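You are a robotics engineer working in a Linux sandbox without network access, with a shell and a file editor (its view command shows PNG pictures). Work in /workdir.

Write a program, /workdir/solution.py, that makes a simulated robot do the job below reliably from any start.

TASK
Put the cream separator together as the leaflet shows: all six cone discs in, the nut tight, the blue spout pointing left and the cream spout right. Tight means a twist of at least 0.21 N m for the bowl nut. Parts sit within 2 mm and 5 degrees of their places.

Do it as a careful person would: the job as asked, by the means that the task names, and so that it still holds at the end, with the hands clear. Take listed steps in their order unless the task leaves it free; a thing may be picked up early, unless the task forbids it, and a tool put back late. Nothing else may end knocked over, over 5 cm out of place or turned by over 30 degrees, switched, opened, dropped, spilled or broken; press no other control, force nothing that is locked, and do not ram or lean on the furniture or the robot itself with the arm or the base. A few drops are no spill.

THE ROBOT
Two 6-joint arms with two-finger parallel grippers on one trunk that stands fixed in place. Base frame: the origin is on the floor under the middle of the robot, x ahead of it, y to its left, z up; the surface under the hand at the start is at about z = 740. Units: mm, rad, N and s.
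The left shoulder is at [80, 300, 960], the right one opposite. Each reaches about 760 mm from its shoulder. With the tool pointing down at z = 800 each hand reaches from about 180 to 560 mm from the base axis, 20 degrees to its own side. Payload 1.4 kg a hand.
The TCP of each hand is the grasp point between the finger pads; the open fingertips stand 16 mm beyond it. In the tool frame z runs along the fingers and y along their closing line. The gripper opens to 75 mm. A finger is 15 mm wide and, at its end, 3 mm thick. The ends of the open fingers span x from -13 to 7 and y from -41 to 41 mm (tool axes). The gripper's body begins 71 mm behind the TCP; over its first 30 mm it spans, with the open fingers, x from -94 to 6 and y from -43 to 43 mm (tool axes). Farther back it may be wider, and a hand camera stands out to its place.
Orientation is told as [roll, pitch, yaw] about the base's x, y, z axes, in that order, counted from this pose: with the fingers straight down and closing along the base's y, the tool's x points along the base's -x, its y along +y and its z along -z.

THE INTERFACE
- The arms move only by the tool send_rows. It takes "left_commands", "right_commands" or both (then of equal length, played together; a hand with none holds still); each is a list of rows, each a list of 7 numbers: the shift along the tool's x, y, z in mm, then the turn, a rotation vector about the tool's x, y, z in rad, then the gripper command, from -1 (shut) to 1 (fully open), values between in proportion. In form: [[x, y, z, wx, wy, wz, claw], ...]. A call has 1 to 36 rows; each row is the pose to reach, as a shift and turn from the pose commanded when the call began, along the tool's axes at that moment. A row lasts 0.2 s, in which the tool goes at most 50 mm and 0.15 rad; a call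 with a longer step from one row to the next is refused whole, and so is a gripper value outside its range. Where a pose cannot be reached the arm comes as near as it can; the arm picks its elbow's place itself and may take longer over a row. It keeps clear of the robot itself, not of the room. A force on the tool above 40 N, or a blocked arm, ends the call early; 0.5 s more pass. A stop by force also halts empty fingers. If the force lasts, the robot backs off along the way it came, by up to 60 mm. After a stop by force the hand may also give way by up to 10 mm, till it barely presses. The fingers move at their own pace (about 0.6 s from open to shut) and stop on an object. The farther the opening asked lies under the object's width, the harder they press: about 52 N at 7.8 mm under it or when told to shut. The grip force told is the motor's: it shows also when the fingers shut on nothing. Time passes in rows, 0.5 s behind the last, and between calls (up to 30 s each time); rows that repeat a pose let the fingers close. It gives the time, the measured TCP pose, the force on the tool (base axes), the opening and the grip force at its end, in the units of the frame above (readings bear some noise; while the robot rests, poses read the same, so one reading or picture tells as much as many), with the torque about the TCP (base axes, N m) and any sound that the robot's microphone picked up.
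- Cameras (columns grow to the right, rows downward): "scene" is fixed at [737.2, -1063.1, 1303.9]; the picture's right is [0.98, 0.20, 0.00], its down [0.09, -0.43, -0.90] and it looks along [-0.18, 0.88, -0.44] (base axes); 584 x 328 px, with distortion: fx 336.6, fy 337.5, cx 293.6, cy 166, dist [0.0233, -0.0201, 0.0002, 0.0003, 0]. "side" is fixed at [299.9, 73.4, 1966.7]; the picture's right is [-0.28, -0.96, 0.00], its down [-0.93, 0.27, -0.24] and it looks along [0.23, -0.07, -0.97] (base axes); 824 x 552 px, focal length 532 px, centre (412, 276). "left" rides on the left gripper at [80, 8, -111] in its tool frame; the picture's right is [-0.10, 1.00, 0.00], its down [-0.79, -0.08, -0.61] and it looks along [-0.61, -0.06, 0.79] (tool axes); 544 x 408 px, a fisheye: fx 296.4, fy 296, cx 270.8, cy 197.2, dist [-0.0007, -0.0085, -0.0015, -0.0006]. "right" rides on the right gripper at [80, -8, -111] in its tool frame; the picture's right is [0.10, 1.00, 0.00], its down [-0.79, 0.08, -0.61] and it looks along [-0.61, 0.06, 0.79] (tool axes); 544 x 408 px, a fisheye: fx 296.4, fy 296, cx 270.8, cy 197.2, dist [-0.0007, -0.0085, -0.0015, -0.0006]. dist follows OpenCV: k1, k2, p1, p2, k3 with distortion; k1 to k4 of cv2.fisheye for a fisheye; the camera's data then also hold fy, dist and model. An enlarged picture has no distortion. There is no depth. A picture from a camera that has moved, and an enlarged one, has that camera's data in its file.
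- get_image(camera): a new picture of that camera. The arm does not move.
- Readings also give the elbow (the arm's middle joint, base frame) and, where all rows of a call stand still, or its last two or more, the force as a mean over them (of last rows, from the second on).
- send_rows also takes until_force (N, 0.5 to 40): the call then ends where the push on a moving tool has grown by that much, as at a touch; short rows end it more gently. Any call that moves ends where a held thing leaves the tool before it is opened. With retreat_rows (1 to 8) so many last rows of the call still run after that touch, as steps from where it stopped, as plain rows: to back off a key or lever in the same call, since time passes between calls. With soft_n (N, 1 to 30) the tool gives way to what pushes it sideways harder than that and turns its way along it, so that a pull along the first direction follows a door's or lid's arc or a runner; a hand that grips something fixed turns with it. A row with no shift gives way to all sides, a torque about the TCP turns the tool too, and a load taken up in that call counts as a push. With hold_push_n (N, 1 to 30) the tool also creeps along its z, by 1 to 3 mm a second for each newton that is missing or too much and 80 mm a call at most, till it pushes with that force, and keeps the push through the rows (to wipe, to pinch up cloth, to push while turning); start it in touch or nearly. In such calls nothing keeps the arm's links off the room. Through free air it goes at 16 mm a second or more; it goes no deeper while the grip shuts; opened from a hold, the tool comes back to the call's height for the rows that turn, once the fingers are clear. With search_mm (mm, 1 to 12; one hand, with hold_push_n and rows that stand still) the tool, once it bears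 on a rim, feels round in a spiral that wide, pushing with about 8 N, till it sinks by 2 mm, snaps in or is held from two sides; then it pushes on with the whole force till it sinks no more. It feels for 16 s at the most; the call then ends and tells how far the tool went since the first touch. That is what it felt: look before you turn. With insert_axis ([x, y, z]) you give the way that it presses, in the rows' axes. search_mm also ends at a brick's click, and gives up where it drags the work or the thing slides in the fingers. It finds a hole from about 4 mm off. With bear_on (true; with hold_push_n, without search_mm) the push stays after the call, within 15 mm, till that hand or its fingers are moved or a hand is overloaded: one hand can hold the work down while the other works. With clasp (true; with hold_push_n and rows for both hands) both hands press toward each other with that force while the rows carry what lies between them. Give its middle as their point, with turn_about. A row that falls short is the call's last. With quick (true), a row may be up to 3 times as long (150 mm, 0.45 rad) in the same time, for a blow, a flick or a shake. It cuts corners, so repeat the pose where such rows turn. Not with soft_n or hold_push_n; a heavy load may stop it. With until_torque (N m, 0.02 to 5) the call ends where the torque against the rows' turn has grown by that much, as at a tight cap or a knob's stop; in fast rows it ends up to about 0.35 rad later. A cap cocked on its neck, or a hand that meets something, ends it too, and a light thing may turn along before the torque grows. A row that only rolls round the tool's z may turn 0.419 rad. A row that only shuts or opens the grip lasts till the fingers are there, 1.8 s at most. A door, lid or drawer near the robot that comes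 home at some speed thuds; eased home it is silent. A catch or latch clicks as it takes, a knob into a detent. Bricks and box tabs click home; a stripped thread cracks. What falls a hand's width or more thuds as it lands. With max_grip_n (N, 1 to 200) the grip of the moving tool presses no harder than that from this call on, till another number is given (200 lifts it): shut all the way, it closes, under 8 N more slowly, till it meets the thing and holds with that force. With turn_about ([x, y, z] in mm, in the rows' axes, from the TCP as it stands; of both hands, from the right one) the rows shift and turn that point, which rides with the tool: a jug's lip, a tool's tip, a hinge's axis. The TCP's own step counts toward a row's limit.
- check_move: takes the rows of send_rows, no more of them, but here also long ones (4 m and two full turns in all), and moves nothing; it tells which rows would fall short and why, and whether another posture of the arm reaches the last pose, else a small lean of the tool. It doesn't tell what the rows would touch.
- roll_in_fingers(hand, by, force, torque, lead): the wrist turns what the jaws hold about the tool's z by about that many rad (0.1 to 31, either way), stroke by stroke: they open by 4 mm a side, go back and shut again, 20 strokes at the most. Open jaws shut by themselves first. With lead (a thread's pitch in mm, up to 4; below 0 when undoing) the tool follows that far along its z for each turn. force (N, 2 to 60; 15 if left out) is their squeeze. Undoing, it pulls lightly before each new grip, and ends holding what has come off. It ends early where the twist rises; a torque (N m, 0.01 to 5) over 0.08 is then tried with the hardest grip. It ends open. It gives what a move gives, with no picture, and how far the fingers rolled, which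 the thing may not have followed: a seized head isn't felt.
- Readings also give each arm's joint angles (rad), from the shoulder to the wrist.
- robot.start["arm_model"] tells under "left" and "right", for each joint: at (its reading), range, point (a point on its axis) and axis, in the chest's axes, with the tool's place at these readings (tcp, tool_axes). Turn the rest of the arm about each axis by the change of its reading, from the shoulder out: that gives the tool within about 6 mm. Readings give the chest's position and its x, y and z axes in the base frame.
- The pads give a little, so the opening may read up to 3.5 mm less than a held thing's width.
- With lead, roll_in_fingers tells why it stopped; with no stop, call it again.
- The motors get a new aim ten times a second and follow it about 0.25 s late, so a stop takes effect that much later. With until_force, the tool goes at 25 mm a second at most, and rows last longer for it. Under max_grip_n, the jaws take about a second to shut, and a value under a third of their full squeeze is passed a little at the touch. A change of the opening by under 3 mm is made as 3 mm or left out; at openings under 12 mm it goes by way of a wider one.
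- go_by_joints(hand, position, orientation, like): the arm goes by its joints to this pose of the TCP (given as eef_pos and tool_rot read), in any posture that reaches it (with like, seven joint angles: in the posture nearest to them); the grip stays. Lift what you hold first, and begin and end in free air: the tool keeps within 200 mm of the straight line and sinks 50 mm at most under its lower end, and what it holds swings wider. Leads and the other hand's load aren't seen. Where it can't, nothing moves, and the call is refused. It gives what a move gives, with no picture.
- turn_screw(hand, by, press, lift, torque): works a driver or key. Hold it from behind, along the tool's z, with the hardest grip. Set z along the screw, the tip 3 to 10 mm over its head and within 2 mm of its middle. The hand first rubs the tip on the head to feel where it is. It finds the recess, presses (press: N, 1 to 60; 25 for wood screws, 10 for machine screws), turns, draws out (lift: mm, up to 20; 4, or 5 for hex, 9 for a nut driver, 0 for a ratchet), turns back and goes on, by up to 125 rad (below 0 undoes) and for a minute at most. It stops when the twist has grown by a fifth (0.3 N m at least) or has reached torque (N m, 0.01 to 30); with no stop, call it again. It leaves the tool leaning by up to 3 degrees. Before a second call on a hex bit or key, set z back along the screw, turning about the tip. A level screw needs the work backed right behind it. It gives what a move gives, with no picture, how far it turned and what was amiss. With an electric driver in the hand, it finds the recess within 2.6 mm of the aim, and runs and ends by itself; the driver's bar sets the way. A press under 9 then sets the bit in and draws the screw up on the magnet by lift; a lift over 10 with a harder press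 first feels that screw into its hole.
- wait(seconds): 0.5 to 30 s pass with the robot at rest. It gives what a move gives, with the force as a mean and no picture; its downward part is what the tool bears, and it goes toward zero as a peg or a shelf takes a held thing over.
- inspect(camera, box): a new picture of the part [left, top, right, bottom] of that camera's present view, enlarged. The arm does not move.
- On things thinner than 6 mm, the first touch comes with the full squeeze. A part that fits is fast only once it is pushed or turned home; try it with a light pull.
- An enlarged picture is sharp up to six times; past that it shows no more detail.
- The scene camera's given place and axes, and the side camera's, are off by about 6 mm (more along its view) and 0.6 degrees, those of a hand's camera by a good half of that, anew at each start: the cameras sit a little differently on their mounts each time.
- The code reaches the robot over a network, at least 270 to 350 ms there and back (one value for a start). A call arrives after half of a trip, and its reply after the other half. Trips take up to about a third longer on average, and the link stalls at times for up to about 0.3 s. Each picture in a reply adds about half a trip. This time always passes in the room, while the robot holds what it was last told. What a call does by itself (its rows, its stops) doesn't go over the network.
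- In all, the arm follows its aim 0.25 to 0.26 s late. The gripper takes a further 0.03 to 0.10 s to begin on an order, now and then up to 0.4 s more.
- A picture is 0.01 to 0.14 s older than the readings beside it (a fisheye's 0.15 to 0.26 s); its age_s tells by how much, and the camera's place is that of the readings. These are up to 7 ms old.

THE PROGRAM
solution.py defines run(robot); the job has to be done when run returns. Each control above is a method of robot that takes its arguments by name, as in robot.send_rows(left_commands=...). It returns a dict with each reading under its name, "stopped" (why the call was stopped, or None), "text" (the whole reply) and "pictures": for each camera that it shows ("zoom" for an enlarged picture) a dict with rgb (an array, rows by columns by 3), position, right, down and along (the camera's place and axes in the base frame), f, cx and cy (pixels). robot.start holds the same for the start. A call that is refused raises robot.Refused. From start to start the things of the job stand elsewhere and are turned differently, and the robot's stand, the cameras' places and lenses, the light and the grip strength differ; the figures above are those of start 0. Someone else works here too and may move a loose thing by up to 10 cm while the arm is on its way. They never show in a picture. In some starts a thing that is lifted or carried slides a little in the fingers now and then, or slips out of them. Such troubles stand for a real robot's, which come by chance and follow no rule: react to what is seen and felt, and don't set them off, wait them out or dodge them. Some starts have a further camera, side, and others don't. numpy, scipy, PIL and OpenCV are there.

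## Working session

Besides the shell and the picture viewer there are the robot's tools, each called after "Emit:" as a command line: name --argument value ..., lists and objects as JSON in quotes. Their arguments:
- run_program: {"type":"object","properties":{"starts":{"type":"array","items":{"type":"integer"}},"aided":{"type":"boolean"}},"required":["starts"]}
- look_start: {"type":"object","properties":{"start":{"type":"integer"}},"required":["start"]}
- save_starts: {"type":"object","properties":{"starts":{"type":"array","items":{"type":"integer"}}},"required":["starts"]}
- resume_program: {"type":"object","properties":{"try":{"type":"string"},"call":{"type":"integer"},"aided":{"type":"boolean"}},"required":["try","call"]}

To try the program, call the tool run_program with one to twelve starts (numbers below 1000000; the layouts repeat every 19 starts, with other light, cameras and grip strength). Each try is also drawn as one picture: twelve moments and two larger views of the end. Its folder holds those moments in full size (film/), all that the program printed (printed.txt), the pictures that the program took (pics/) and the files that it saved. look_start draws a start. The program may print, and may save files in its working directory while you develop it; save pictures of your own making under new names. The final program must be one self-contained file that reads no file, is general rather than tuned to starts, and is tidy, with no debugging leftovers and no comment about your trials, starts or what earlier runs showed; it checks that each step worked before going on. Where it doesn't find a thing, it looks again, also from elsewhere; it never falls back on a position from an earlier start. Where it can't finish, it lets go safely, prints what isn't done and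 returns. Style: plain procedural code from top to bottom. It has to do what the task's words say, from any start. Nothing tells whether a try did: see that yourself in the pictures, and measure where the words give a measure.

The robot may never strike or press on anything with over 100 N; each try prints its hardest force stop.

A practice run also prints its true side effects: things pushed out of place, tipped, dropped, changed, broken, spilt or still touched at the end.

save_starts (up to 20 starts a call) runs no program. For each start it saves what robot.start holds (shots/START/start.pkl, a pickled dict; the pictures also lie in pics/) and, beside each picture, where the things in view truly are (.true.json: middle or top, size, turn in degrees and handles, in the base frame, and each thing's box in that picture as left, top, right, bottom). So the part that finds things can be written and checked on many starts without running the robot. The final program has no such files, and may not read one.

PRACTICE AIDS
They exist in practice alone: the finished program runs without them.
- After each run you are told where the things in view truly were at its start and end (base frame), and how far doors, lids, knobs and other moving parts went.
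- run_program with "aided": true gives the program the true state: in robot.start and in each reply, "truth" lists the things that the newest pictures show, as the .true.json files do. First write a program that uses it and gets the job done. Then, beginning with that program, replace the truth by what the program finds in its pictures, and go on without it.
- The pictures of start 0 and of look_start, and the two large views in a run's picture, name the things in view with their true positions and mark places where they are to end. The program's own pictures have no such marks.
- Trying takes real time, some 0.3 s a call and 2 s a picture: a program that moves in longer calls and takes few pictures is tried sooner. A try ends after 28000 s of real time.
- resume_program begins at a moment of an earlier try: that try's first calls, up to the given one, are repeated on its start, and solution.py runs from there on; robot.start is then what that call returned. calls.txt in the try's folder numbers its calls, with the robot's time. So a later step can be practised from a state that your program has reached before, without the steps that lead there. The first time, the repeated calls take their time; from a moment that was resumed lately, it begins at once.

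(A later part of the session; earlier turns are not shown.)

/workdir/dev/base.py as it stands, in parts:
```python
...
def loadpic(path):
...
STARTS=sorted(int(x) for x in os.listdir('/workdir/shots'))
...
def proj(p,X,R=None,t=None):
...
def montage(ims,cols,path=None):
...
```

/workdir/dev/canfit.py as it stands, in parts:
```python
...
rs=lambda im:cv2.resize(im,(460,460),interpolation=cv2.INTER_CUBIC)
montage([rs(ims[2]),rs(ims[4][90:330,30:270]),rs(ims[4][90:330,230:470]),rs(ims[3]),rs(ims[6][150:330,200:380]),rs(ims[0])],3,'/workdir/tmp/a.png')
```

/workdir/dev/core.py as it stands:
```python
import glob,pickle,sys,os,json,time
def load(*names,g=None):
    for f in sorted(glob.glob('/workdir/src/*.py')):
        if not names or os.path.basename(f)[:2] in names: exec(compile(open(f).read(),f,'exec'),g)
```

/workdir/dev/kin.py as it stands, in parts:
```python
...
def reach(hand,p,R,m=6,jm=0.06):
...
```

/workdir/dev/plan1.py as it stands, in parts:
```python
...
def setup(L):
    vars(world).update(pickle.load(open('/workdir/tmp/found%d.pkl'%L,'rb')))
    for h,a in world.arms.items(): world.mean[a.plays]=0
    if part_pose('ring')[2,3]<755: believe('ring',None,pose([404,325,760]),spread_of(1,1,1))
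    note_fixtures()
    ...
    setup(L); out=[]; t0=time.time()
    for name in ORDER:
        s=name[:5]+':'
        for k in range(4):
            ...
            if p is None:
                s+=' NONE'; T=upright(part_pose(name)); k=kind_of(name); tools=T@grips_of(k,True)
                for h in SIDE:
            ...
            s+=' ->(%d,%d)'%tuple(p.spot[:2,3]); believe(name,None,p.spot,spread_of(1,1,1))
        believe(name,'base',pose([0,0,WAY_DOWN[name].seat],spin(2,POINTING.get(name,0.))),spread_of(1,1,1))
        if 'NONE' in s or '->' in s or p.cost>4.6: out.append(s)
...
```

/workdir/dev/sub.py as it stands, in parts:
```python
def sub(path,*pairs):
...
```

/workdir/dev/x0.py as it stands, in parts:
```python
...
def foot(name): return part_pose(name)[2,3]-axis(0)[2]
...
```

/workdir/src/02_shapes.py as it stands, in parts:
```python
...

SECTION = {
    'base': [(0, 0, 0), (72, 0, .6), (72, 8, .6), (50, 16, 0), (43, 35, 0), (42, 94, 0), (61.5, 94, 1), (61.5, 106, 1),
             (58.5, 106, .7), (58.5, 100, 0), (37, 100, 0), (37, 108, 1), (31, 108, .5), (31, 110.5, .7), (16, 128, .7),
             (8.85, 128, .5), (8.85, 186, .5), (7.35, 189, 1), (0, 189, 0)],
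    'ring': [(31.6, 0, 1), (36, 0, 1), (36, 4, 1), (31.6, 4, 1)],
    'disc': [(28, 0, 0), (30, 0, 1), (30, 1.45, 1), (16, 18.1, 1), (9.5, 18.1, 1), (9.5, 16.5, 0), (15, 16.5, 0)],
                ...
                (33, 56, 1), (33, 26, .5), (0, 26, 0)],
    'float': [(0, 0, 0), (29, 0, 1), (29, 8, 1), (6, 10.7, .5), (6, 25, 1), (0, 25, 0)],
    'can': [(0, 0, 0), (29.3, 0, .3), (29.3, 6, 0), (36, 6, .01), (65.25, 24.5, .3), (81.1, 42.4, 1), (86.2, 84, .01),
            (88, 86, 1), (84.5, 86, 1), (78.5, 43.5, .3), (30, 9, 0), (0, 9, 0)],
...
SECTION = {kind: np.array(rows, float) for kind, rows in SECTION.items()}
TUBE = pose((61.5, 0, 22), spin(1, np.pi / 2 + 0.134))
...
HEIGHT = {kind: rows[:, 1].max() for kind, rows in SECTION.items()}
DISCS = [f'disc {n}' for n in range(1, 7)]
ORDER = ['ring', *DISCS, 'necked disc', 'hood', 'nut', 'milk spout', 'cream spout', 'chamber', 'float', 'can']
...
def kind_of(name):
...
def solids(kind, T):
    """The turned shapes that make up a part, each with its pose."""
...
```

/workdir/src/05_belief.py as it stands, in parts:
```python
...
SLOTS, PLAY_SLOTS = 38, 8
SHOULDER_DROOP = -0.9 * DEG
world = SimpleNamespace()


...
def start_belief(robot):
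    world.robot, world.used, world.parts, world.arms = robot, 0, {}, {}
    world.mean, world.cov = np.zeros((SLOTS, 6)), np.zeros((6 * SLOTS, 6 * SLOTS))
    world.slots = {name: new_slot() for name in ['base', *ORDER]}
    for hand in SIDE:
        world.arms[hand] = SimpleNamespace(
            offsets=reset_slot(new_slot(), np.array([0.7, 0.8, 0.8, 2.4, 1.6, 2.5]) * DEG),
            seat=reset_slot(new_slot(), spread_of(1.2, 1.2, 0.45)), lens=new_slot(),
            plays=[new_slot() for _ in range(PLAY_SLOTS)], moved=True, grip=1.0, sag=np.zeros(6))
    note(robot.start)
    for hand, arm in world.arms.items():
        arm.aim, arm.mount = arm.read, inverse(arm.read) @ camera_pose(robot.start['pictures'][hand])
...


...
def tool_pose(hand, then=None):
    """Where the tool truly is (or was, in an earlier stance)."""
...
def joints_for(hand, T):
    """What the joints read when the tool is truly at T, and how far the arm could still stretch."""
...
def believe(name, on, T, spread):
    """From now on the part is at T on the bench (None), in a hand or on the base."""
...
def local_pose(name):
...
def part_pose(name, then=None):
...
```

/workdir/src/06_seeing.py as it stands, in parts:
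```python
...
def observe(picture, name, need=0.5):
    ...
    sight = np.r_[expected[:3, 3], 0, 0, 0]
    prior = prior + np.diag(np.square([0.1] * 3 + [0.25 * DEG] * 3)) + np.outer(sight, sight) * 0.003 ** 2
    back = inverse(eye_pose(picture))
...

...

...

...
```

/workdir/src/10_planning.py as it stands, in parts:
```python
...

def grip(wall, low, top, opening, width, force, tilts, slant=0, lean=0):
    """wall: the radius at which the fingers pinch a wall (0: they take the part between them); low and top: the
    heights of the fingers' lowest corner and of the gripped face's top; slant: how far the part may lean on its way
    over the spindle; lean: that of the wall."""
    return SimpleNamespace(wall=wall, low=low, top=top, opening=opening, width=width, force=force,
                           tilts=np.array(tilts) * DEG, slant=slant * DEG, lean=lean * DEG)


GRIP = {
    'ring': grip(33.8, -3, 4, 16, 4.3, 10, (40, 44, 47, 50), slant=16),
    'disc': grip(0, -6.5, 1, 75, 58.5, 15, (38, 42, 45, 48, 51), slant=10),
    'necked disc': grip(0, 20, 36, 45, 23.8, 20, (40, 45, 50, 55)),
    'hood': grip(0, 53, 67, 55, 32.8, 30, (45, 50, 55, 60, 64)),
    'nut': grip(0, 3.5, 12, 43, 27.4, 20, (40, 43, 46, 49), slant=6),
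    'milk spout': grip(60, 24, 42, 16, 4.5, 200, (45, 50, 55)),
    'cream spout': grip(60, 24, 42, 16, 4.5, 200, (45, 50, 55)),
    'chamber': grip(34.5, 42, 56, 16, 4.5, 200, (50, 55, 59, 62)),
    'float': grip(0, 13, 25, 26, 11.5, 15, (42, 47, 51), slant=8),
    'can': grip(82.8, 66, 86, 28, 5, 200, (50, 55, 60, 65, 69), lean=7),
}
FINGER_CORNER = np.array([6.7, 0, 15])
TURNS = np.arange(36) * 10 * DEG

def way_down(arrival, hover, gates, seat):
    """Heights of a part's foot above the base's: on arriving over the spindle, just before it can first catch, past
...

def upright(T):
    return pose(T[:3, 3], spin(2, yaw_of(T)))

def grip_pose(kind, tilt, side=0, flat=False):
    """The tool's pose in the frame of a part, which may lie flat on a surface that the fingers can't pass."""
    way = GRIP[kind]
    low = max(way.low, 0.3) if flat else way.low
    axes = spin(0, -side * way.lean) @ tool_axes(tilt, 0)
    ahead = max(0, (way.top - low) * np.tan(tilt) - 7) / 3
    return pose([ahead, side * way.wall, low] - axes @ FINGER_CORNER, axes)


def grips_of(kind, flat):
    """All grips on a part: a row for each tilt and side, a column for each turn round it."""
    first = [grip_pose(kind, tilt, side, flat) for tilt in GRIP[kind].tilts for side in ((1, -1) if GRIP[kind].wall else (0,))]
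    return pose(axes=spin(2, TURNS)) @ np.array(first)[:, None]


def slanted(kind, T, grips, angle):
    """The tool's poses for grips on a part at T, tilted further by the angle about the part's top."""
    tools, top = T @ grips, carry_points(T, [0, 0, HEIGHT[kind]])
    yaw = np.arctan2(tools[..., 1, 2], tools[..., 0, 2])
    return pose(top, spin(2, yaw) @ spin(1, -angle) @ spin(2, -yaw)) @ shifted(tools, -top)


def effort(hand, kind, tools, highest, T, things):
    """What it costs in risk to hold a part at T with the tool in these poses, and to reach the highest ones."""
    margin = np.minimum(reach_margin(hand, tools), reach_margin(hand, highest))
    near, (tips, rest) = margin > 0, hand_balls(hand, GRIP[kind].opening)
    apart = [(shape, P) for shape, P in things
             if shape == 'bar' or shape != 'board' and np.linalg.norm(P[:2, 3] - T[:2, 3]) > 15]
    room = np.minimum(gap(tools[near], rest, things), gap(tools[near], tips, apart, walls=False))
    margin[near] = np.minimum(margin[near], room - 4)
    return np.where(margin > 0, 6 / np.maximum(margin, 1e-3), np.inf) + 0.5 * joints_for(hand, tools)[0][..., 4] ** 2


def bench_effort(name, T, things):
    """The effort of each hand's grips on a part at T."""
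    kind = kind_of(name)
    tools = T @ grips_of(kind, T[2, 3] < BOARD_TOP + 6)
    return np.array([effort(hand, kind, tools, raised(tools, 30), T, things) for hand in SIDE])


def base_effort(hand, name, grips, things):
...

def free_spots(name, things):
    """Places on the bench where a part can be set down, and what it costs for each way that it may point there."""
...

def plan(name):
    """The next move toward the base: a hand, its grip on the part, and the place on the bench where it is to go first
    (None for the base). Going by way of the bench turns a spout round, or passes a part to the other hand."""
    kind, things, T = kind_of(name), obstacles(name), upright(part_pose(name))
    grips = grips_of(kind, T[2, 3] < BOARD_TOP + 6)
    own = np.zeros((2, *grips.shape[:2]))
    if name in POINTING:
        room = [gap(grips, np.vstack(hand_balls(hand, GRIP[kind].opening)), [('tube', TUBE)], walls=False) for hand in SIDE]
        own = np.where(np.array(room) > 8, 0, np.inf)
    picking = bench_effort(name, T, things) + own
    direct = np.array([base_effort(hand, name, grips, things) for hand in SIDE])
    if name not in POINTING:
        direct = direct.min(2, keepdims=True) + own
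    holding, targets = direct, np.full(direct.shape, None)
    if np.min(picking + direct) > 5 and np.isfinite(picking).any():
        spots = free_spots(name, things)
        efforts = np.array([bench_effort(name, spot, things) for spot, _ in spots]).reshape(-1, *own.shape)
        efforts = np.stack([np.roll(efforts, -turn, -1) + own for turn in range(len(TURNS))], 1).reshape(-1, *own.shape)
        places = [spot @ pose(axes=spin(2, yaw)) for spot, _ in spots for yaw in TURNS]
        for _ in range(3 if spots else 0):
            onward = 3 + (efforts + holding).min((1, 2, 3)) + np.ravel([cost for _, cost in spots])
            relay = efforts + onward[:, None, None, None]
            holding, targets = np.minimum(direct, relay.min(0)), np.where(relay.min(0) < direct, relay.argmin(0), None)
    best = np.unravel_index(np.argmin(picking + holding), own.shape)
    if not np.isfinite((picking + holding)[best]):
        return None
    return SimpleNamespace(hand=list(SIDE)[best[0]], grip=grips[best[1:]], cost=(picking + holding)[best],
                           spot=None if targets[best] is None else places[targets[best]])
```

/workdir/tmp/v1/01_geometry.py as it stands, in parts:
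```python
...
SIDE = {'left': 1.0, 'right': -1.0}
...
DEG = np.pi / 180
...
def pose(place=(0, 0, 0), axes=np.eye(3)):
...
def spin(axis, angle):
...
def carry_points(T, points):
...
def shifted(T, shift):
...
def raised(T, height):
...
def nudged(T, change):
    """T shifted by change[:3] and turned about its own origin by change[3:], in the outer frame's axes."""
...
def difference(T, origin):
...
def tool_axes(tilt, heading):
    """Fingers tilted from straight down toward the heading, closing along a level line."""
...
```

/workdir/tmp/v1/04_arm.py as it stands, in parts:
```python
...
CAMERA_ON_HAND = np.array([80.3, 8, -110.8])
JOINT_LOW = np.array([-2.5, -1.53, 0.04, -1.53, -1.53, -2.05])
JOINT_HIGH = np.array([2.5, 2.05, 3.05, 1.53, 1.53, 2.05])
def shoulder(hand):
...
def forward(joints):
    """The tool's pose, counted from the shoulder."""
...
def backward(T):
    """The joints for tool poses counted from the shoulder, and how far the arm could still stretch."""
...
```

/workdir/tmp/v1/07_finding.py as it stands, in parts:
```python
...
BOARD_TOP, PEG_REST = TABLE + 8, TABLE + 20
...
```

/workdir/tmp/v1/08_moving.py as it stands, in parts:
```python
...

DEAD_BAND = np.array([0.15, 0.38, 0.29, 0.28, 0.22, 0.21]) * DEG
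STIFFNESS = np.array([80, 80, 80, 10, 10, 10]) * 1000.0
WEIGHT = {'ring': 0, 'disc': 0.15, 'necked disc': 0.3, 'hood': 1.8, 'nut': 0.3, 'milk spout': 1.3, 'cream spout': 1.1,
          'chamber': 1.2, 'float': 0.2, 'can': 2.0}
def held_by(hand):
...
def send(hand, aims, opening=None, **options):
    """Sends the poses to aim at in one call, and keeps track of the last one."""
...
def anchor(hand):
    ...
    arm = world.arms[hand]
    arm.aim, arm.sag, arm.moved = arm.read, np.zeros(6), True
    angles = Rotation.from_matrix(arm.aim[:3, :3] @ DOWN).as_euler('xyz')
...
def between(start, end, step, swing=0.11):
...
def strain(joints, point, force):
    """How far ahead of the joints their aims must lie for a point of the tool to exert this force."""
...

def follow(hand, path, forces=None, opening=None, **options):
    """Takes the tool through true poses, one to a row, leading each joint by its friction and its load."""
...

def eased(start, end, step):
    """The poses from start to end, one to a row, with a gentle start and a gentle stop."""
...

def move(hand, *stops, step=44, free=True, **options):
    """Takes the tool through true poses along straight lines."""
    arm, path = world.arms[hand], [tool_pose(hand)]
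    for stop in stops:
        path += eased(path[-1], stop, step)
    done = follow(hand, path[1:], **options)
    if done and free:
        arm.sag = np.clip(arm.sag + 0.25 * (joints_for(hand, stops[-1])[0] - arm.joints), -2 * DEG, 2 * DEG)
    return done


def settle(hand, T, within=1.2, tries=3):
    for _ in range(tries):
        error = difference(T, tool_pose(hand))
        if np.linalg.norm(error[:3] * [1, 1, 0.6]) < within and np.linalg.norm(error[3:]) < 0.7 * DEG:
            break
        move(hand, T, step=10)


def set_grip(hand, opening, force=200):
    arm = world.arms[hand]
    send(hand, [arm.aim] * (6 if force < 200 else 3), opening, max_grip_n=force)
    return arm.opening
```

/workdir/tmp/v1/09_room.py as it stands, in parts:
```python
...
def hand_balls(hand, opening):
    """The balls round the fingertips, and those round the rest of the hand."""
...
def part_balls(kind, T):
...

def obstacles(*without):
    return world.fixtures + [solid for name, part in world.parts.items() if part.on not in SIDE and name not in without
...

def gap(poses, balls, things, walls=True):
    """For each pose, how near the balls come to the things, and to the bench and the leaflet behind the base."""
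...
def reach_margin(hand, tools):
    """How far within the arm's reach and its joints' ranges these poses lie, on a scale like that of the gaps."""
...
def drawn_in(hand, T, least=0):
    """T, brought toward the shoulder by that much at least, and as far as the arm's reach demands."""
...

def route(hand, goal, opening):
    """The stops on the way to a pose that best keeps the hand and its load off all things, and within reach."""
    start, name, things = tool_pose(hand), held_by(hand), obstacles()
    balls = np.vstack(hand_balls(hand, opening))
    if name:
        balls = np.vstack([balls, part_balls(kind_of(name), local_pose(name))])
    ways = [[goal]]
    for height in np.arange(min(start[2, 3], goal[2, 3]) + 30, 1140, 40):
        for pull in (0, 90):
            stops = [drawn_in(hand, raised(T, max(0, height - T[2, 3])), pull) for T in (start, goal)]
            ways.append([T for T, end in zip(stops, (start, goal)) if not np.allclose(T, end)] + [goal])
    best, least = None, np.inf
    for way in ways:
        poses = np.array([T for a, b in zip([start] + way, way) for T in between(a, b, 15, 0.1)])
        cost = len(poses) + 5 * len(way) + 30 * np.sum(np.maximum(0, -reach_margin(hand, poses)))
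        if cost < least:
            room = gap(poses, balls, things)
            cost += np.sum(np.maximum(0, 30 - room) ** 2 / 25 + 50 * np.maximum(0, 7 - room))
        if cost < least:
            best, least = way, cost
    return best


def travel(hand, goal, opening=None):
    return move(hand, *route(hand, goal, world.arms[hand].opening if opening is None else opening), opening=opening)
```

```bash
cd /workdir && python dev/lay.py 2>/dev/null | grep -v discs | sed -n '2p;4p;5p;6p;9,13p' | cut -c1-420; cat dev/base.py | head -30; ls runs | tail -3; ls tmp/found*.pkl | wc -l
```

```text
1 15 can(701,-527)1046/680 chamb(805,-247)924/746 cream(557,-252,y-96)743/500 float(515,-559)972/523 hood(502,-100)596/485 milk (701,30,y84)695/721 necke(541,29)552/582 nut(409,-176)590/370 ring(478,301)418/732
3 15 can(661,-392)916/608 chamb(711,-96)761/682 cream(499,-100,y-97)594/482 float(461,-381)790/409 hood(747,32)737/763 milk (640,280,y87)580/820 necke(518,106)497/612 nut(437,22)468/495 ring(409,363)354/749
4 15 can(799,-486)1078/762 chamb(696,-210)815/642 cream(425,-249,y-89)659/368 float(504,-440)862/465 hood(491,-130)608/463 milk (655,177,y-84)607/763 necke(494,56)497/561 nut(457,-43)524/472 ring(437,328)378/732
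5 15 can(709,-452)993/666 chamb(773,-49)793/755 cream(525,-191,y-65)676/477 float(488,-451)864/453 hood(481,13)509/524 milk (699,204,y121)646/814 necke(517,198)468/675 nut(413,-66)508/423 ring(432,464)406/849
8 15 can(700,-530)1048/680 chamb(794,-229)904/737 cream(521,-223,y-97)697/467 float(440,-553)933/456 hood(612,9)624/632 milk (651,179,y105)603/761 necke(501,58)503/568 nut(482,-33)537/499 ring(404,320)344/709
9 15 can(616,-484)961/585 chamb(772,-156)845/726 cream(445,-284,y14)700/385 float(420,-548)921/437 hood(598,24)604/628 milk (634,211,y72)581/769 necke(487,59)490/557 nut(450,-63)532/456 ring(404,325)344/713
10 15 can(762,-344)952/703 chamb(765,-99)810/733 cream(535,-215,y88)701/483 float(557,-413)869/509 hood(503,70)499/577 milk (687,300,y96)627/868 necke(548,197)498/696 nut(419,37)445/492 ring(456,461)427/857
11 15 can(678,-501)1011/649 chamb(706,-243)843/648 cream(436,-243,y-89)660/380 float(486,-553)953/495 hood(751,-44)771/736 milk (647,105,y95)618/713 necke(496,72)492/573 nut(425,-55)509/439 ring(428,343)370/740
12 15 can(745,-393)974/691 chamb(787,-141)850/744 cream(500,-250,y-92)704/443 float(522,-534)953/517 hood(534,-31)578/545 milk (717,260,y-100)658/863 necke(542,113)517/634 nut(448,-149)593/416 ring(445,375)392/777
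import pickle, json, glob, os, numpy as np, cv2
from PIL import Image
def loadpic(path):
    p=json.load(open(path.replace('.png','.json')))
    for k in ('position','right','down','along','dist'):
        if k in p: p[k]=np.array(p[k],float)
    p['rgb']=np.array(Image.open(path).convert('RGB'))
    return p
def start(s): return pickle.load(open(f'/workdir/shots/{s}/start.pkl','rb'))
def truth(s):
    seen={}
    for f in glob.glob(f'/workdir/shots/{s}/pics/*.true.json'):
        for t in json.load(open(f))['things']: seen[(t['name'],tuple(t['centre']))]=t
    return list(seen.values())
STARTS=sorted(int(x) for x in os.listdir('/workdir/shots'))
def camR(p):
    R=np.array([p['right'],p['down'],p['along']],float).T
    u,s,vt=np.linalg.svd(R); return u@vt
def proj(p,X,R=None,t=None):
    R=camR(p) if R is None else R; t=p['position'] if t is None else t
    c=(np.asarray(X,float)-t)@R
    fy=p.get('fy',p['f']); m=p.get('model')
    if m=='fisheye':
        r=np.hypot(c[...,0],c[...,1])+1e-12; th=np.arctan2(r,c[...,2]); k=p['dist']; t2=th*th
        s=th*(1+t2*(k[0]+t2*(k[1]+t2*(k[2]+t2*k[3]))))/r; x=c[...,0]*s; y=c[...,1]*s
    else:
        x=c[...,0]/c[...,2]; y=c[...,1]/c[...,2]
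        if m=='radial':
            k1,k2,p1,p2,k3=p['dist']; r2=x*x+y*y; g=1+r2*(k1+r2*(k2+r2*k3))
            x,y=x*g+2*p1*x*y+p2*(r2+2*x*x), y*g+p1*(r2+2*y*y)+2*p2*x*y
029_start36
029_start37
029_start6
19
```

View /workdir/start0/pics/000_scene.png

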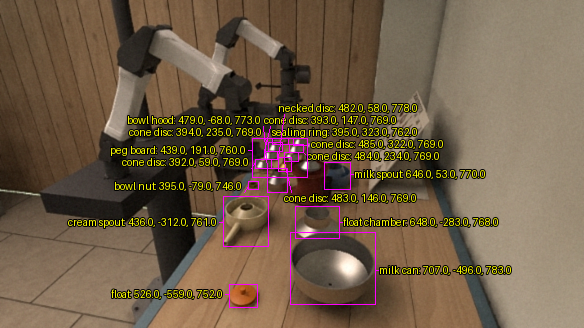

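```bash
cd /workdir/dev && cat > wall.py <<'EOF'
from base import *
ims=[]
for L in (17,1,0,13):
    s=[s for s in STARTS if s%19==L and os.path.exists(f'/workdir/shots/{s}/pics/000_side.png')][0]
    p=loadpic(f'/workdir/shots/{s}/pics/000_side.png'); im=(255*(p['rgb']/255.)**0.6).astype(np.uint8).copy()
    for y in (600,800,1000,1200):
        u=proj(p,np.array([[x,y,0] for x in (-300,300)],float)).astype(int); cv2.line(im,tuple(u[0]),tuple(u[1]),(0,255,0),1); cv2.putText(im,str(y),tuple(u[0]),0,0.4,(255,255,0),1)
    ims.append(im[:,:480]); print(L,s)
montage([cv2.resize(i,None,fx=.7,fy=.7,interpolation=cv2.INTER_AREA) for i in ims],4,'/workdir/tmp/a.png')
EOF
python wall.py
```

```text
17 17
1 1
0 0
13 13
```

View /workdir/tmp/a.png

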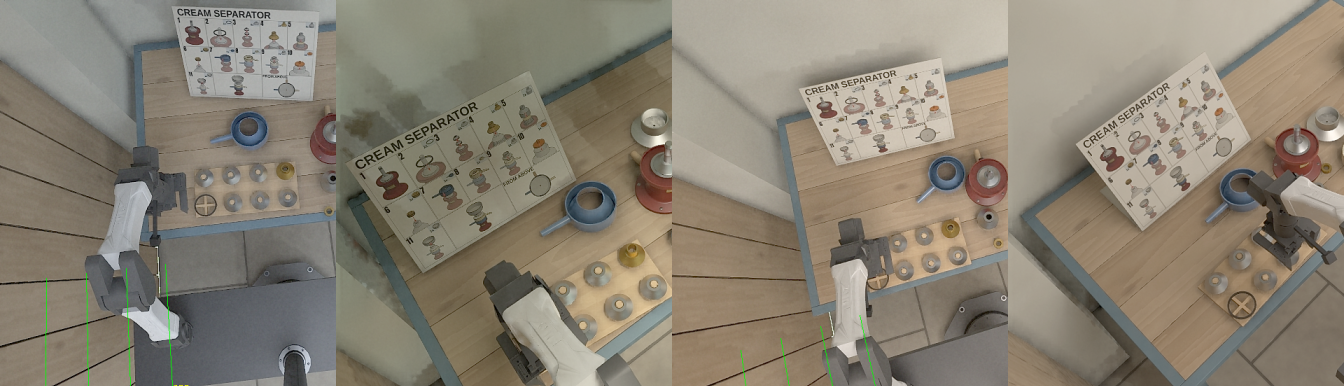

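```bash
cd /workdir/dev && cat core.py && cat > watch.py <<'EOF'
from plan1 import *
setup(0)
bases=[(600,-100),(650,-150),(600,0),(650,-50),(650,50),(650,-100),(600,-200)]
res=[]
for x in (300,340,380):
 for y in (380,420,460):
  for z in (1020,1060,1100):
   for tilt in (45,52,60):
    for short in (10,20,30):
      worst=9e9; low=9e9; side=0; ang=[]
      for h in SIDE:
        for b in bases:
            p=np.array([x,y*SIDE[h],z]); hd=np.arctan2(b[1]-p[1],b[0]-p[0])+short*DEG*SIDE[h]
            T=pose(p,tool_axes(tilt*DEG,hd)); j,s=backward(shifted(T,-shoulder(h)))
            worst=min(worst,np.minimum(j-JOINT_LOW,JOINT_HIGH-j).min()/DEG)
            c=T@np.r_[CAMERA_ON_HAND*[1,SIDE[h],1],1]
            d=T[:3,:3].T@(np.array([*b,1050])-c[:3]); low=min(low,30-np.arctan2(-d[0],d[2])/DEG)
            d=T[:3,:3].T@(np.array([*b,830])-c[:3]); ax=np.array([-.61,-.06*SIDE[h],.79]); side=max(side,np.arccos(d@ax/np.linalg.norm(d))/DEG)
      if worst>10 and low>-3 and side<46: res.append((x,y,z,tilt,short,round(worst),round(low),round(side)))
print(len(res)); print(sorted(res,key=lambda r:-r[5])[:14]); print([r for r in res if r[1]>=420][:12])
EOF
python watch.py
```

```text
import glob,pickle,sys,os,json,time
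def load(*names,g=None):
    for f in sorted(glob.glob('/workdir/src/*.py')):
        if not names or os.path.basename(f)[:2] in names: exec(compile(open(f).read(),f,'exec'),g)
10
[(380, 380, 1060, 60, 30, 31, -1, 39), (340, 380, 1060, 60, 30, 27, -1, 38), (380, 380, 1100, 60, 30, 22, 3, 43), (300, 380, 1060, 60, 30, 19, -1, 37), (380, 420, 1060, 60, 30, 19, -1, 38), (340, 380, 1100, 60, 30, 18, 3, 42), (340, 420, 1060, 60, 30, 15, -1, 37), (380, 380, 1060, 60, 20, 13, -1, 37), (300, 380, 1100, 60, 30, 10, 3, 40), (340, 380, 1060, 60, 20, 10, -1, 35)]
[(340, 420, 1060, 60, 30, 15, -1, 37), (380, 420, 1060, 60, 30, 19, -1, 38)]
```

```bash
cd /workdir && rm -rf tmp/v2 && cp -r src tmp/v2 && cd dev && cat > e1.py <<'EOF'
from sub import sub
sub('src/02_shapes.py' if 'SECTION = {' in open('/workdir/src/02_shapes.py').read() else 'src/01_geometry.py',
 ("'float': [(0, 0, 0), (29, 0, 1), (29, 8, 1), (6, 10.7, .5), (6, 25, 1), (0, 25, 0)],","'float': [(0, 0, 0), (28.5, 0, 1), (28.5, 8, 1), (6, 10.7, .5), (6, 25, 1), (0, 25, 0)],"),
 ("(29.3, 0, .3), (29.3, 6, 0), (36, 6, .01),","(31, 0, .3), (31, 8, 0), (38, 8, .01),"))
sub('src/05_belief.py',
 ("moved=True, grip=1.0, sag=np.zeros(6))","moved=True, grip=1.0,\n            lead=np.c_[np.zeros(6), DEAD_BAND], doubt=np.tile(np.diag([0.3 * DEG, 0.12 * DEG]) ** 2, (6, 1, 1)))"),
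 ("SHOULDER_DROOP = -0.9 * DEG\n","SHOULDER_DROOP = -0.9 * DEG\nDEAD_BAND = np.array([0.15, 0.38, 0.29, 0.28, 0.22, 0.21]) * DEG\n"))
sub('src/06_seeing.py',("np.outer(sight, sight) * 0.003 ** 2","np.outer(sight, sight) * 0.007 ** 2"))
sub('src/08_moving.py',
 ("DEAD_BAND = np.array([0.15, 0.38, 0.29, 0.28, 0.22, 0.21]) * DEG\n",""),
 ("arm.aim, arm.sag, arm.moved = arm.read, np.zeros(6), True","arm.aim, arm.moved = arm.read, True"),
 (("def follow(","def eased("),'''def adapt(arm, error, ways, travelled):
    """Learns each joint's sag and friction from where it came to rest; the sag changes as the arm travels."""
    arm.doubt[:, 0, 0] += (0.02 * DEG) ** 2 + (0.35 * DEG) ** 2 * min(1, travelled)
    arm.doubt[:, 1, 1] += (0.01 * DEG) ** 2 + (0.03 * DEG) ** 2 * min(1, travelled)
    slope = np.c_[np.abs(ways), ways]
    shared = np.einsum('jab,jb->ja', arm.doubt, slope)
    gain = shared / ((shared * slope).sum(1, keepdims=True) + (0.05 * DEG) ** 2)
    arm.doubt -= gain[:, :, None] * shared[:, None]
    arm.lead = np.clip(arm.lead + gain * error[:, None], [-2.5 * DEG, 0.03 * DEG], [2.5 * DEG, 0.9 * DEG])


def follow(hand, path, forces=None, opening=None, free=False, **options):
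    """Takes the tool through true poses, one to a row, leading each joint by its sag, its friction and its load."""
    arm, name, aims = world.arms[hand], held_by(hand), []
    point = carry_points(local_pose(name), [0, 0, HEIGHT[world.parts[name].kind] / 2]) if name else np.zeros(3)
    lift = np.array([0, 0, WEIGHT[world.parts[name].kind] if name else 0])
    (sag, friction), start, reached, ways = arm.lead.T, arm.joints, arm.joints, np.zeros(6)
    for k, T in enumerate(path):
        joints = joints_for(hand, T)[0]
        led = joints + friction * np.clip((joints - reached) / (0.06 * DEG), -1, 1)
        step = np.clip(reached, led - friction, led + friction) - reached
        reached, ways = reached + step, np.where(np.abs(step) > 1e-6, np.sign(step), ways)
        led += sag + strain(joints, point, lift if forces is None else lift + forces[k])
        aims += between(aims[-1] if aims else arm.aim, shifted(forward(led), shoulder(hand)), 48, 0.145)
    for first in range(0, len(aims), 32):
        piece = aims[first:first + 32]
        if send(hand, piece + piece[-1:] * (3 if first + 32 >= len(aims) else 0), opening, **options)['stopped']:
            return False
    arm.log = dict(start=start, reached=reached, ways=ways, led=led, joints=joints, lead=arm.lead.copy(), got=arm.joints, free=free, held=name)
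    if free and reach_margin(hand, path[-1]) > -1:
        adapt(arm, reached - arm.joints, ways, np.linalg.norm(reached - start))
    return True


'''),
 (("def move(","def set_grip("),'''def move(hand, *stops, step=44, free=True, **options):
    """Takes the tool through true poses along straight lines."""
    path = [tool_pose(hand)]
    for stop in stops:
        path += eased(path[-1], stop, step)
    return follow(hand, path[1:], free=free, **options)


def settle(hand, T, within=1.2, tries=3):
    for _ in range(tries):
        error = difference(T, tool_pose(hand))
        if np.linalg.norm(error[:3] * [1, 1, 0.6]) < within and np.linalg.norm(error[3:]) < 0.7 * DEG:
            break
        move(hand, T, step=10)


def ease_off(hand):
    """Aims the arm at where it is, so that it presses on nothing."""
    follow(hand, [tool_pose(hand)])


'''))
sub('src/09_room.py',
 (("def obstacles(","def gap("),'''def obstacles(name=None, ahead=False):
    """All that stands about but the named part; ahead: as things will stand when that part's turn comes."""
    places = {other: part_pose(other) for other, part in world.parts.items() if part.on not in SIDE and other != name}
    if ahead:
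        places.update({other: seated(other) for other in ORDER[:ORDER.index(name)]})
    return world.fixtures + [solid for other, T in places.items() for solid in solids(kind_of(other), T)]


'''),
 (("def route(","def travel("),'''def route(hand, goal, opening):
    """The stops on the way to a pose that best keeps the hand and its load off all things, and within reach."""
    start, name, things = tool_pose(hand), held_by(hand), obstacles()
    balls = np.vstack(hand_balls(hand, opening))
    if name:
        balls = np.vstack([balls, part_balls(kind_of(name), local_pose(name))])
    ways = [[goal]]
    for height in np.arange(min(start[2, 3], goal[2, 3]) + 30, 1140, 40):
        for pull in (0, 90):
            stops = [drawn_in(hand, raised(T, max(0, height - T[2, 3])), pull) for T in (start, goal)]
            ways.append([T for T, end in zip(stops, (start, goal)) if not np.allclose(T, end)] + [goal])
    best, least, tightest, dice = None, np.inf, 0, np.random.default_rng(0)
    for k in range(len(ways) + 300):
        if k >= len(ways) and tightest > 10:
            break
        way = ways[k] if k < len(ways) else varied(start, best, dice)
        poses = np.array([T for a, b in zip([start] + way, way) for T in between(a, b, 12, 0.08)])
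        margin = reach_margin(hand, poses)
        cost = 0.8 * len(poses) + 5 * len(way) + 30 * np.sum(np.maximum(0, -margin))
        if cost < least:
            room = gap(poses, balls, things)
            cost += np.sum(np.maximum(0, 30 - room) ** 2 / 30 + 50 * np.maximum(0, 7 - room))
        if cost < least:
            best, least, tightest = way, cost, min(room.min(), 12 + 4 * margin.min())
    return best


def varied(start, way, dice):
    """A way with one of its stops shifted and turned at random, or with a stop more."""
    way, k = list(way), dice.integers(len(way))
    if k == len(way) - 1 or len(way) < 4 and dice.random() < 0.3:
        before = ([start] + way)[k]
        way.insert(k, nudged(before, difference(way[k], before) * dice.random()))
    way[k] = nudged(way[k], dice.normal(size=6) * [40, 40, 30, 0, 0, 0.2] * dice.choice([0.4, 1]))
    return way


'''))
sub('src/10_planning.py',
 (("def grip(","GRIP = {"),'''def grip(wall, low, top, opening, width, force, tilts, slant=0, lean=0):
    """wall: the radius at which the fingers pinch a wall (0: they take the part between them); low and top: the
    heights of the fingers' lowest corner and of the gripped face's top; slant: how far the part may lean on its way
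    over the spindle; lean: that of the wall."""
    return SimpleNamespace(wall=wall, low=low, top=top, opening=opening, width=width, force=force,
                           tilts=np.array(tilts) * DEG, slant=slant * DEG, lean=lean * DEG)


'''),
 ("(45, 50, 55, 60, 64)","(45, 50, 55, 60, 64, 68)"),
 ("'milk spout': grip(60, 24, 42, 16, 4.5, 200, (45, 50, 55))","'milk spout': grip(60, 24, 42, 16, 4.5, 200, (45, 50, 55, 58))"),
 ("'cream spout': grip(60, 24, 42, 16, 4.5, 200, (45, 50, 55))","'cream spout': grip(60, 24, 42, 16, 4.5, 200, (45, 50, 55, 58))"),
 ("(50, 55, 59, 62)","(50, 55, 59, 62, 64)"),
 ("(42, 47, 51), slant=8","(42, 47, 51, 56), slant=6"),
 ("(50, 55, 60, 65, 69)","(50, 55, 60, 65, 69, 74)"),
 (("def way_down(","def upright("),'''def way_down(hover, gates, seat, arrival=204):
    """Heights of a part's foot above the base's: just before it can first catch, past each place where it may catch
    on the spindle (at the last of them it is let go), when it sits, and on arriving over the spindle."""
    return SimpleNamespace(arrival=arrival, hover=hover, gates=gates, seat=seat)


WAY_DOWN = {
    'ring': way_down(140, [124], 108),
    **{name: way_down(178, [162, 120 + 4 * n], 114 + 4 * n) for n, name in enumerate(DISCS)},
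    'necked disc': way_down(178, [162, 144], 137.5),
    'hood': way_down(144, [129, 115], 112),
    'nut': way_down(194, [186], 188),
    'milk spout': way_down(112, [], 100),
    'cream spout': way_down(154, [], 136),
    'chamber': way_down(183, [], 172),
    'float': way_down(210, [], 198, 244),
    'can': way_down(233, [], 220, 244),
}
NUT_DOWN = WAY_DOWN['hood'].seat + HEIGHT['hood']
POINTING = {'milk spout': np.pi / 2, 'cream spout': -np.pi / 2}


def on_axis(height, yaw=0.0):
    return part_pose('base') @ pose([0, 0, height], spin(2, yaw))


def seated(name):
    return on_axis(NUT_DOWN if name == 'nut' else WAY_DOWN[name].seat, POINTING.get(name, 0.0))


'''),
 (("def grip_pose(","def free_spots("),'''def grip_pose(kind, tilt, side=0, flat=False):
    """The tool's pose in the frame of a part, which may lie flat on a surface that fingers and camera can't pass."""
    way = GRIP[kind]
    low = max(way.low, 0.3, 8 + 101.3 * np.sin(tilt) - 121 * np.cos(tilt)) if flat else way.low
    axes = spin(0, -side * way.lean) @ tool_axes(tilt, 0)
    ahead = max(0, (way.top - low) * np.tan(tilt) - 7) / 3
    return pose([ahead, side * way.wall, low] - axes @ FINGER_CORNER, axes)


def grips_of(kind, flat):
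    """All grips on a part: a row for each tilt and side, a column for each turn round it."""
    first = [grip_pose(kind, tilt, side, flat) for tilt in GRIP[kind].tilts for side in ((1, -1) if GRIP[kind].wall else (0,))]
    return pose(axes=spin(2, TURNS)) @ np.array(first)[:, None]


def slanted(kind, T, grips, angle):
    """The tool's poses for grips on a part at T, tilted further by the angle about the part's hole or its foot."""
    tools, pivot = T @ grips, carry_points(T, [0, 0, HEIGHT[kind] if SECTION[kind][0, 0] < 40 and SECTION[kind][0, 0] else 0])
    yaw = np.arctan2(tools[..., 1, 2], tools[..., 0, 2])
    return pose(pivot, spin(2, yaw) @ spin(1, -angle) @ spin(2, -yaw)) @ shifted(tools, -pivot)


def effort(hand, kind, tools, highest, T, things):
    """What it costs in risk to hold a part at T with the tool in these poses, and to rise to the highest ones."""
    margin = np.minimum(reach_margin(hand, tools), reach_margin(hand, highest))
    tips, rest = hand_balls(hand, GRIP[kind].opening)
    apart = [(shape, P) for shape, P in things
             if shape == 'bar' or shape != 'board' and np.linalg.norm(P[:2, 3] - T[:2, 3]) > 15]
    for poses in (tools, raised(tools, 35), raised(tools, 70)):
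        near = margin > 0
        room = np.minimum(gap(poses[near], rest, things), gap(poses[near], tips, apart, walls=False))
        margin[near] = np.minimum(margin[near], room - 4)
    return np.where(margin > 0, 6 / np.maximum(margin, 1e-3), np.inf) + 0.5 * joints_for(hand, tools)[0][..., 4] ** 2


def bench_effort(name, T, grips, things):
    """The effort of each hand's grips on a part at T; shallow grips cost more."""
    kind, tools = kind_of(name), T @ grips
    way = GRIP[kind]
    depth = (way.top - (grips @ np.r_[FINGER_CORNER, 1])[..., 2]) / (way.top - max(way.low, 0.3))
    shallow = np.where(depth > 0.45, 6 * np.maximum(0, 1 - depth), np.inf)
    return np.array([effort(hand, kind, tools, raised(tools, 30), T, things) for hand in SIDE]) + shallow


def base_effort(hand, name, grips, things):
    """The effort of setting a part on the base with these grips."""
    kind, down, yaw = kind_of(name), WAY_DOWN[name], POINTING.get(name, 0.0)
    T, above = on_axis([down.seat, *down.gates][-1], yaw), on_axis(down.arrival, yaw)
    costs = []
    for slant in {0.0, GRIP[kind].slant / 2, GRIP[kind].slant}:
        tools, highest = slanted(kind, T, grips, slant), slanted(kind, above, grips, slant + 4 * DEG)
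        costs.append(effort(hand, kind, tools, highest, T, things) + 0.1 * slant / DEG)
    return np.min(costs, 0)


'''),
 (("def plan(",""),'''def plan(name):
    """The next move toward the base: a hand, its grip on the part, and the place on the bench where it is to go first
    (None for the base). Going by way of the bench turns a spout round, passes a part to the other hand, or gets it
    out of a corner before the parts that come earlier shut it in."""
    kind, T, now, then = kind_of(name), upright(part_pose(name)), obstacles(name), obstacles(name, ahead=True)
    grips = grips_of(kind, T[2, 3] < BOARD_TOP + 6 or world.parts[name].on == 'base' and kind in ('ring', 'disc'))
    own = np.zeros((2, *grips.shape[:2]))
    if name in POINTING:
        room = [gap(grips, np.vstack(hand_balls(hand, GRIP[kind].opening)), [('tube', TUBE)], walls=False) for hand in SIDE]
        own = np.where(np.array(room) > 8, 0, np.inf)
    direct = np.array([base_effort(hand, name, grips, then) for hand in SIDE])
    direct = own + (direct if name in POINTING else direct.min(2, keepdims=True))
    costs, targets = bench_effort(name, T, grips, then) + direct, np.full(own.shape, None)
    picking = bench_effort(name, T, grips, now) + own
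    spots = free_spots(name, now) if costs.min() > 5 and np.isfinite(picking).any() else []
    if spots:
        turns = range(len(TURNS))
        places = [spot @ pose(axes=spin(2, yaw)) for spot, _ in spots for yaw in TURNS]
        placing, taking = [np.stack([np.roll(efforts, -turn, -1) + own for turn in turns], 1).reshape(-1, *own.shape)
                           for efforts in (np.array([bench_effort(name, spot, grips, things) for spot, _ in spots])
                                           for things in (now, then))]
        holding = direct
        for _ in range(3):
            onward = 3 + (taking + holding).min((1, 2, 3)) + np.ravel([cost for _, cost in spots])
            relay = placing + onward[:, None, None, None]
            holding = np.minimum(direct, relay.min(0))
        targets = np.where(picking + relay.min(0) < costs, relay.argmin(0), None)
        costs = np.minimum(costs, picking + relay.min(0))
    best = np.unravel_index(np.argmin(costs), own.shape)
    if not np.isfinite(costs[best]):
        return None
    return SimpleNamespace(hand=list(SIDE)[best[0]], grip=grips[best[1:]], cost=costs[best],
                           spot=None if targets[best] is None else places[targets[best]])


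'''))
EOF
python e1.py && grep -n "def lose" -n ../src/*.py && python - <<'EOF'
import re
s=open('/workdir/dev/plan1.py').read()
s=s.replace("tools=T@grips_of(k,True)","tools=T@grips_of(k,True)")
s=s.replace("    for name in ORDER:\n        s=name[:5]+':'","    for name in ORDER[:10]+['chamber','float','can']+ORDER[10:]:\n        early=name in ORDER[12:] and world.parts['milk spout'].on is None; s=name[:5]+('*' if early else ':')")
s=s.replace("        believe(name,'base',pose([0,0,WAY_DOWN","        if not early: believe(name,'base',pose([0,0,WAY_DOWN")
s=s.replace("    for h,a in world.arms.items(): world.mean[a.plays]=0","    for h,a in world.arms.items(): world.mean[a.plays]=0; a.lead=np.c_[np.zeros(6),DEAD_BAND]")
open('/workdir/dev/plan1.py','w').write(s)
EOF
(timeout 550 python plan1.py 1 3 4 5 > /tmp/p1.txt 2>&1 &  timeout 550 python plan1.py 8 9 10 11 12 > /tmp/p2.txt 2>&1; wait); cat /tmp/p1.txt /tmp/p2.txt
```

```text
../src/11_handling.py:51:def lose(hand, name):
1 10s ring: L t50 h-50 c6.4 | disc : L t42 h-10 c6.2 ->(460,-220) R t42 h-10 c0.7 | disc : L t42 h-10 c5.9 ->(460,-220) R t42 h-10 c0.7 | chamb* R t64 h-10 c14.1 ->(460,-120) R t50 h20 c0.4
3 3s hood: L t68 h-40 c14.3
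4 5s can* NONE l slack -306 free -306 r slack -1 free -1 | milk : L t45 h57 c5.6 ->(420,-80) R t45 h70 c1.0 | can: NONE l slack -306 free -306 r slack -1 free -1
5 1s chamb* NONE l slack -36 free -43 r slack -9 free -9 | chamb: NONE l slack -36 free -54 r slack -9 free -18
8 1s chamb* NONE l slack -159 free -164 r slack 4 free 4 | chamb: NONE l slack -159 free -188 r slack 4 free 4
9 4s chamb* R t64 h0 c12.2 ->(680,-300) R t50 h-10 c0.4
10 10s chamb* NONE l slack -64 free -68 r slack -4 free -4 | float* R t42 h-10 c6.5 ->(440,20) L t47 h-40 c3.0 | cream: R t45 h-71 c4.6 ->(520,-120) L t50 h-60 c0.7 | chamb: NONE l slack -64 free -107 r slack -4 free -4
11 1s hood: NONE l slack -35 free -35 r slack 8 free -36 | milk : R t58 h17 c4.7
12 14s chamb* NONE l slack -120 free -148 r slack -24 free -24 | float* R t47 h-30 c11.3 | milk : L t45 h32 c6.3 ->(480,-20) R t50 h50 c1.2 | chamb: NONE l slack -120 free -167 r slack -24 free -37 | float: R t47 h-30 c11.3
```

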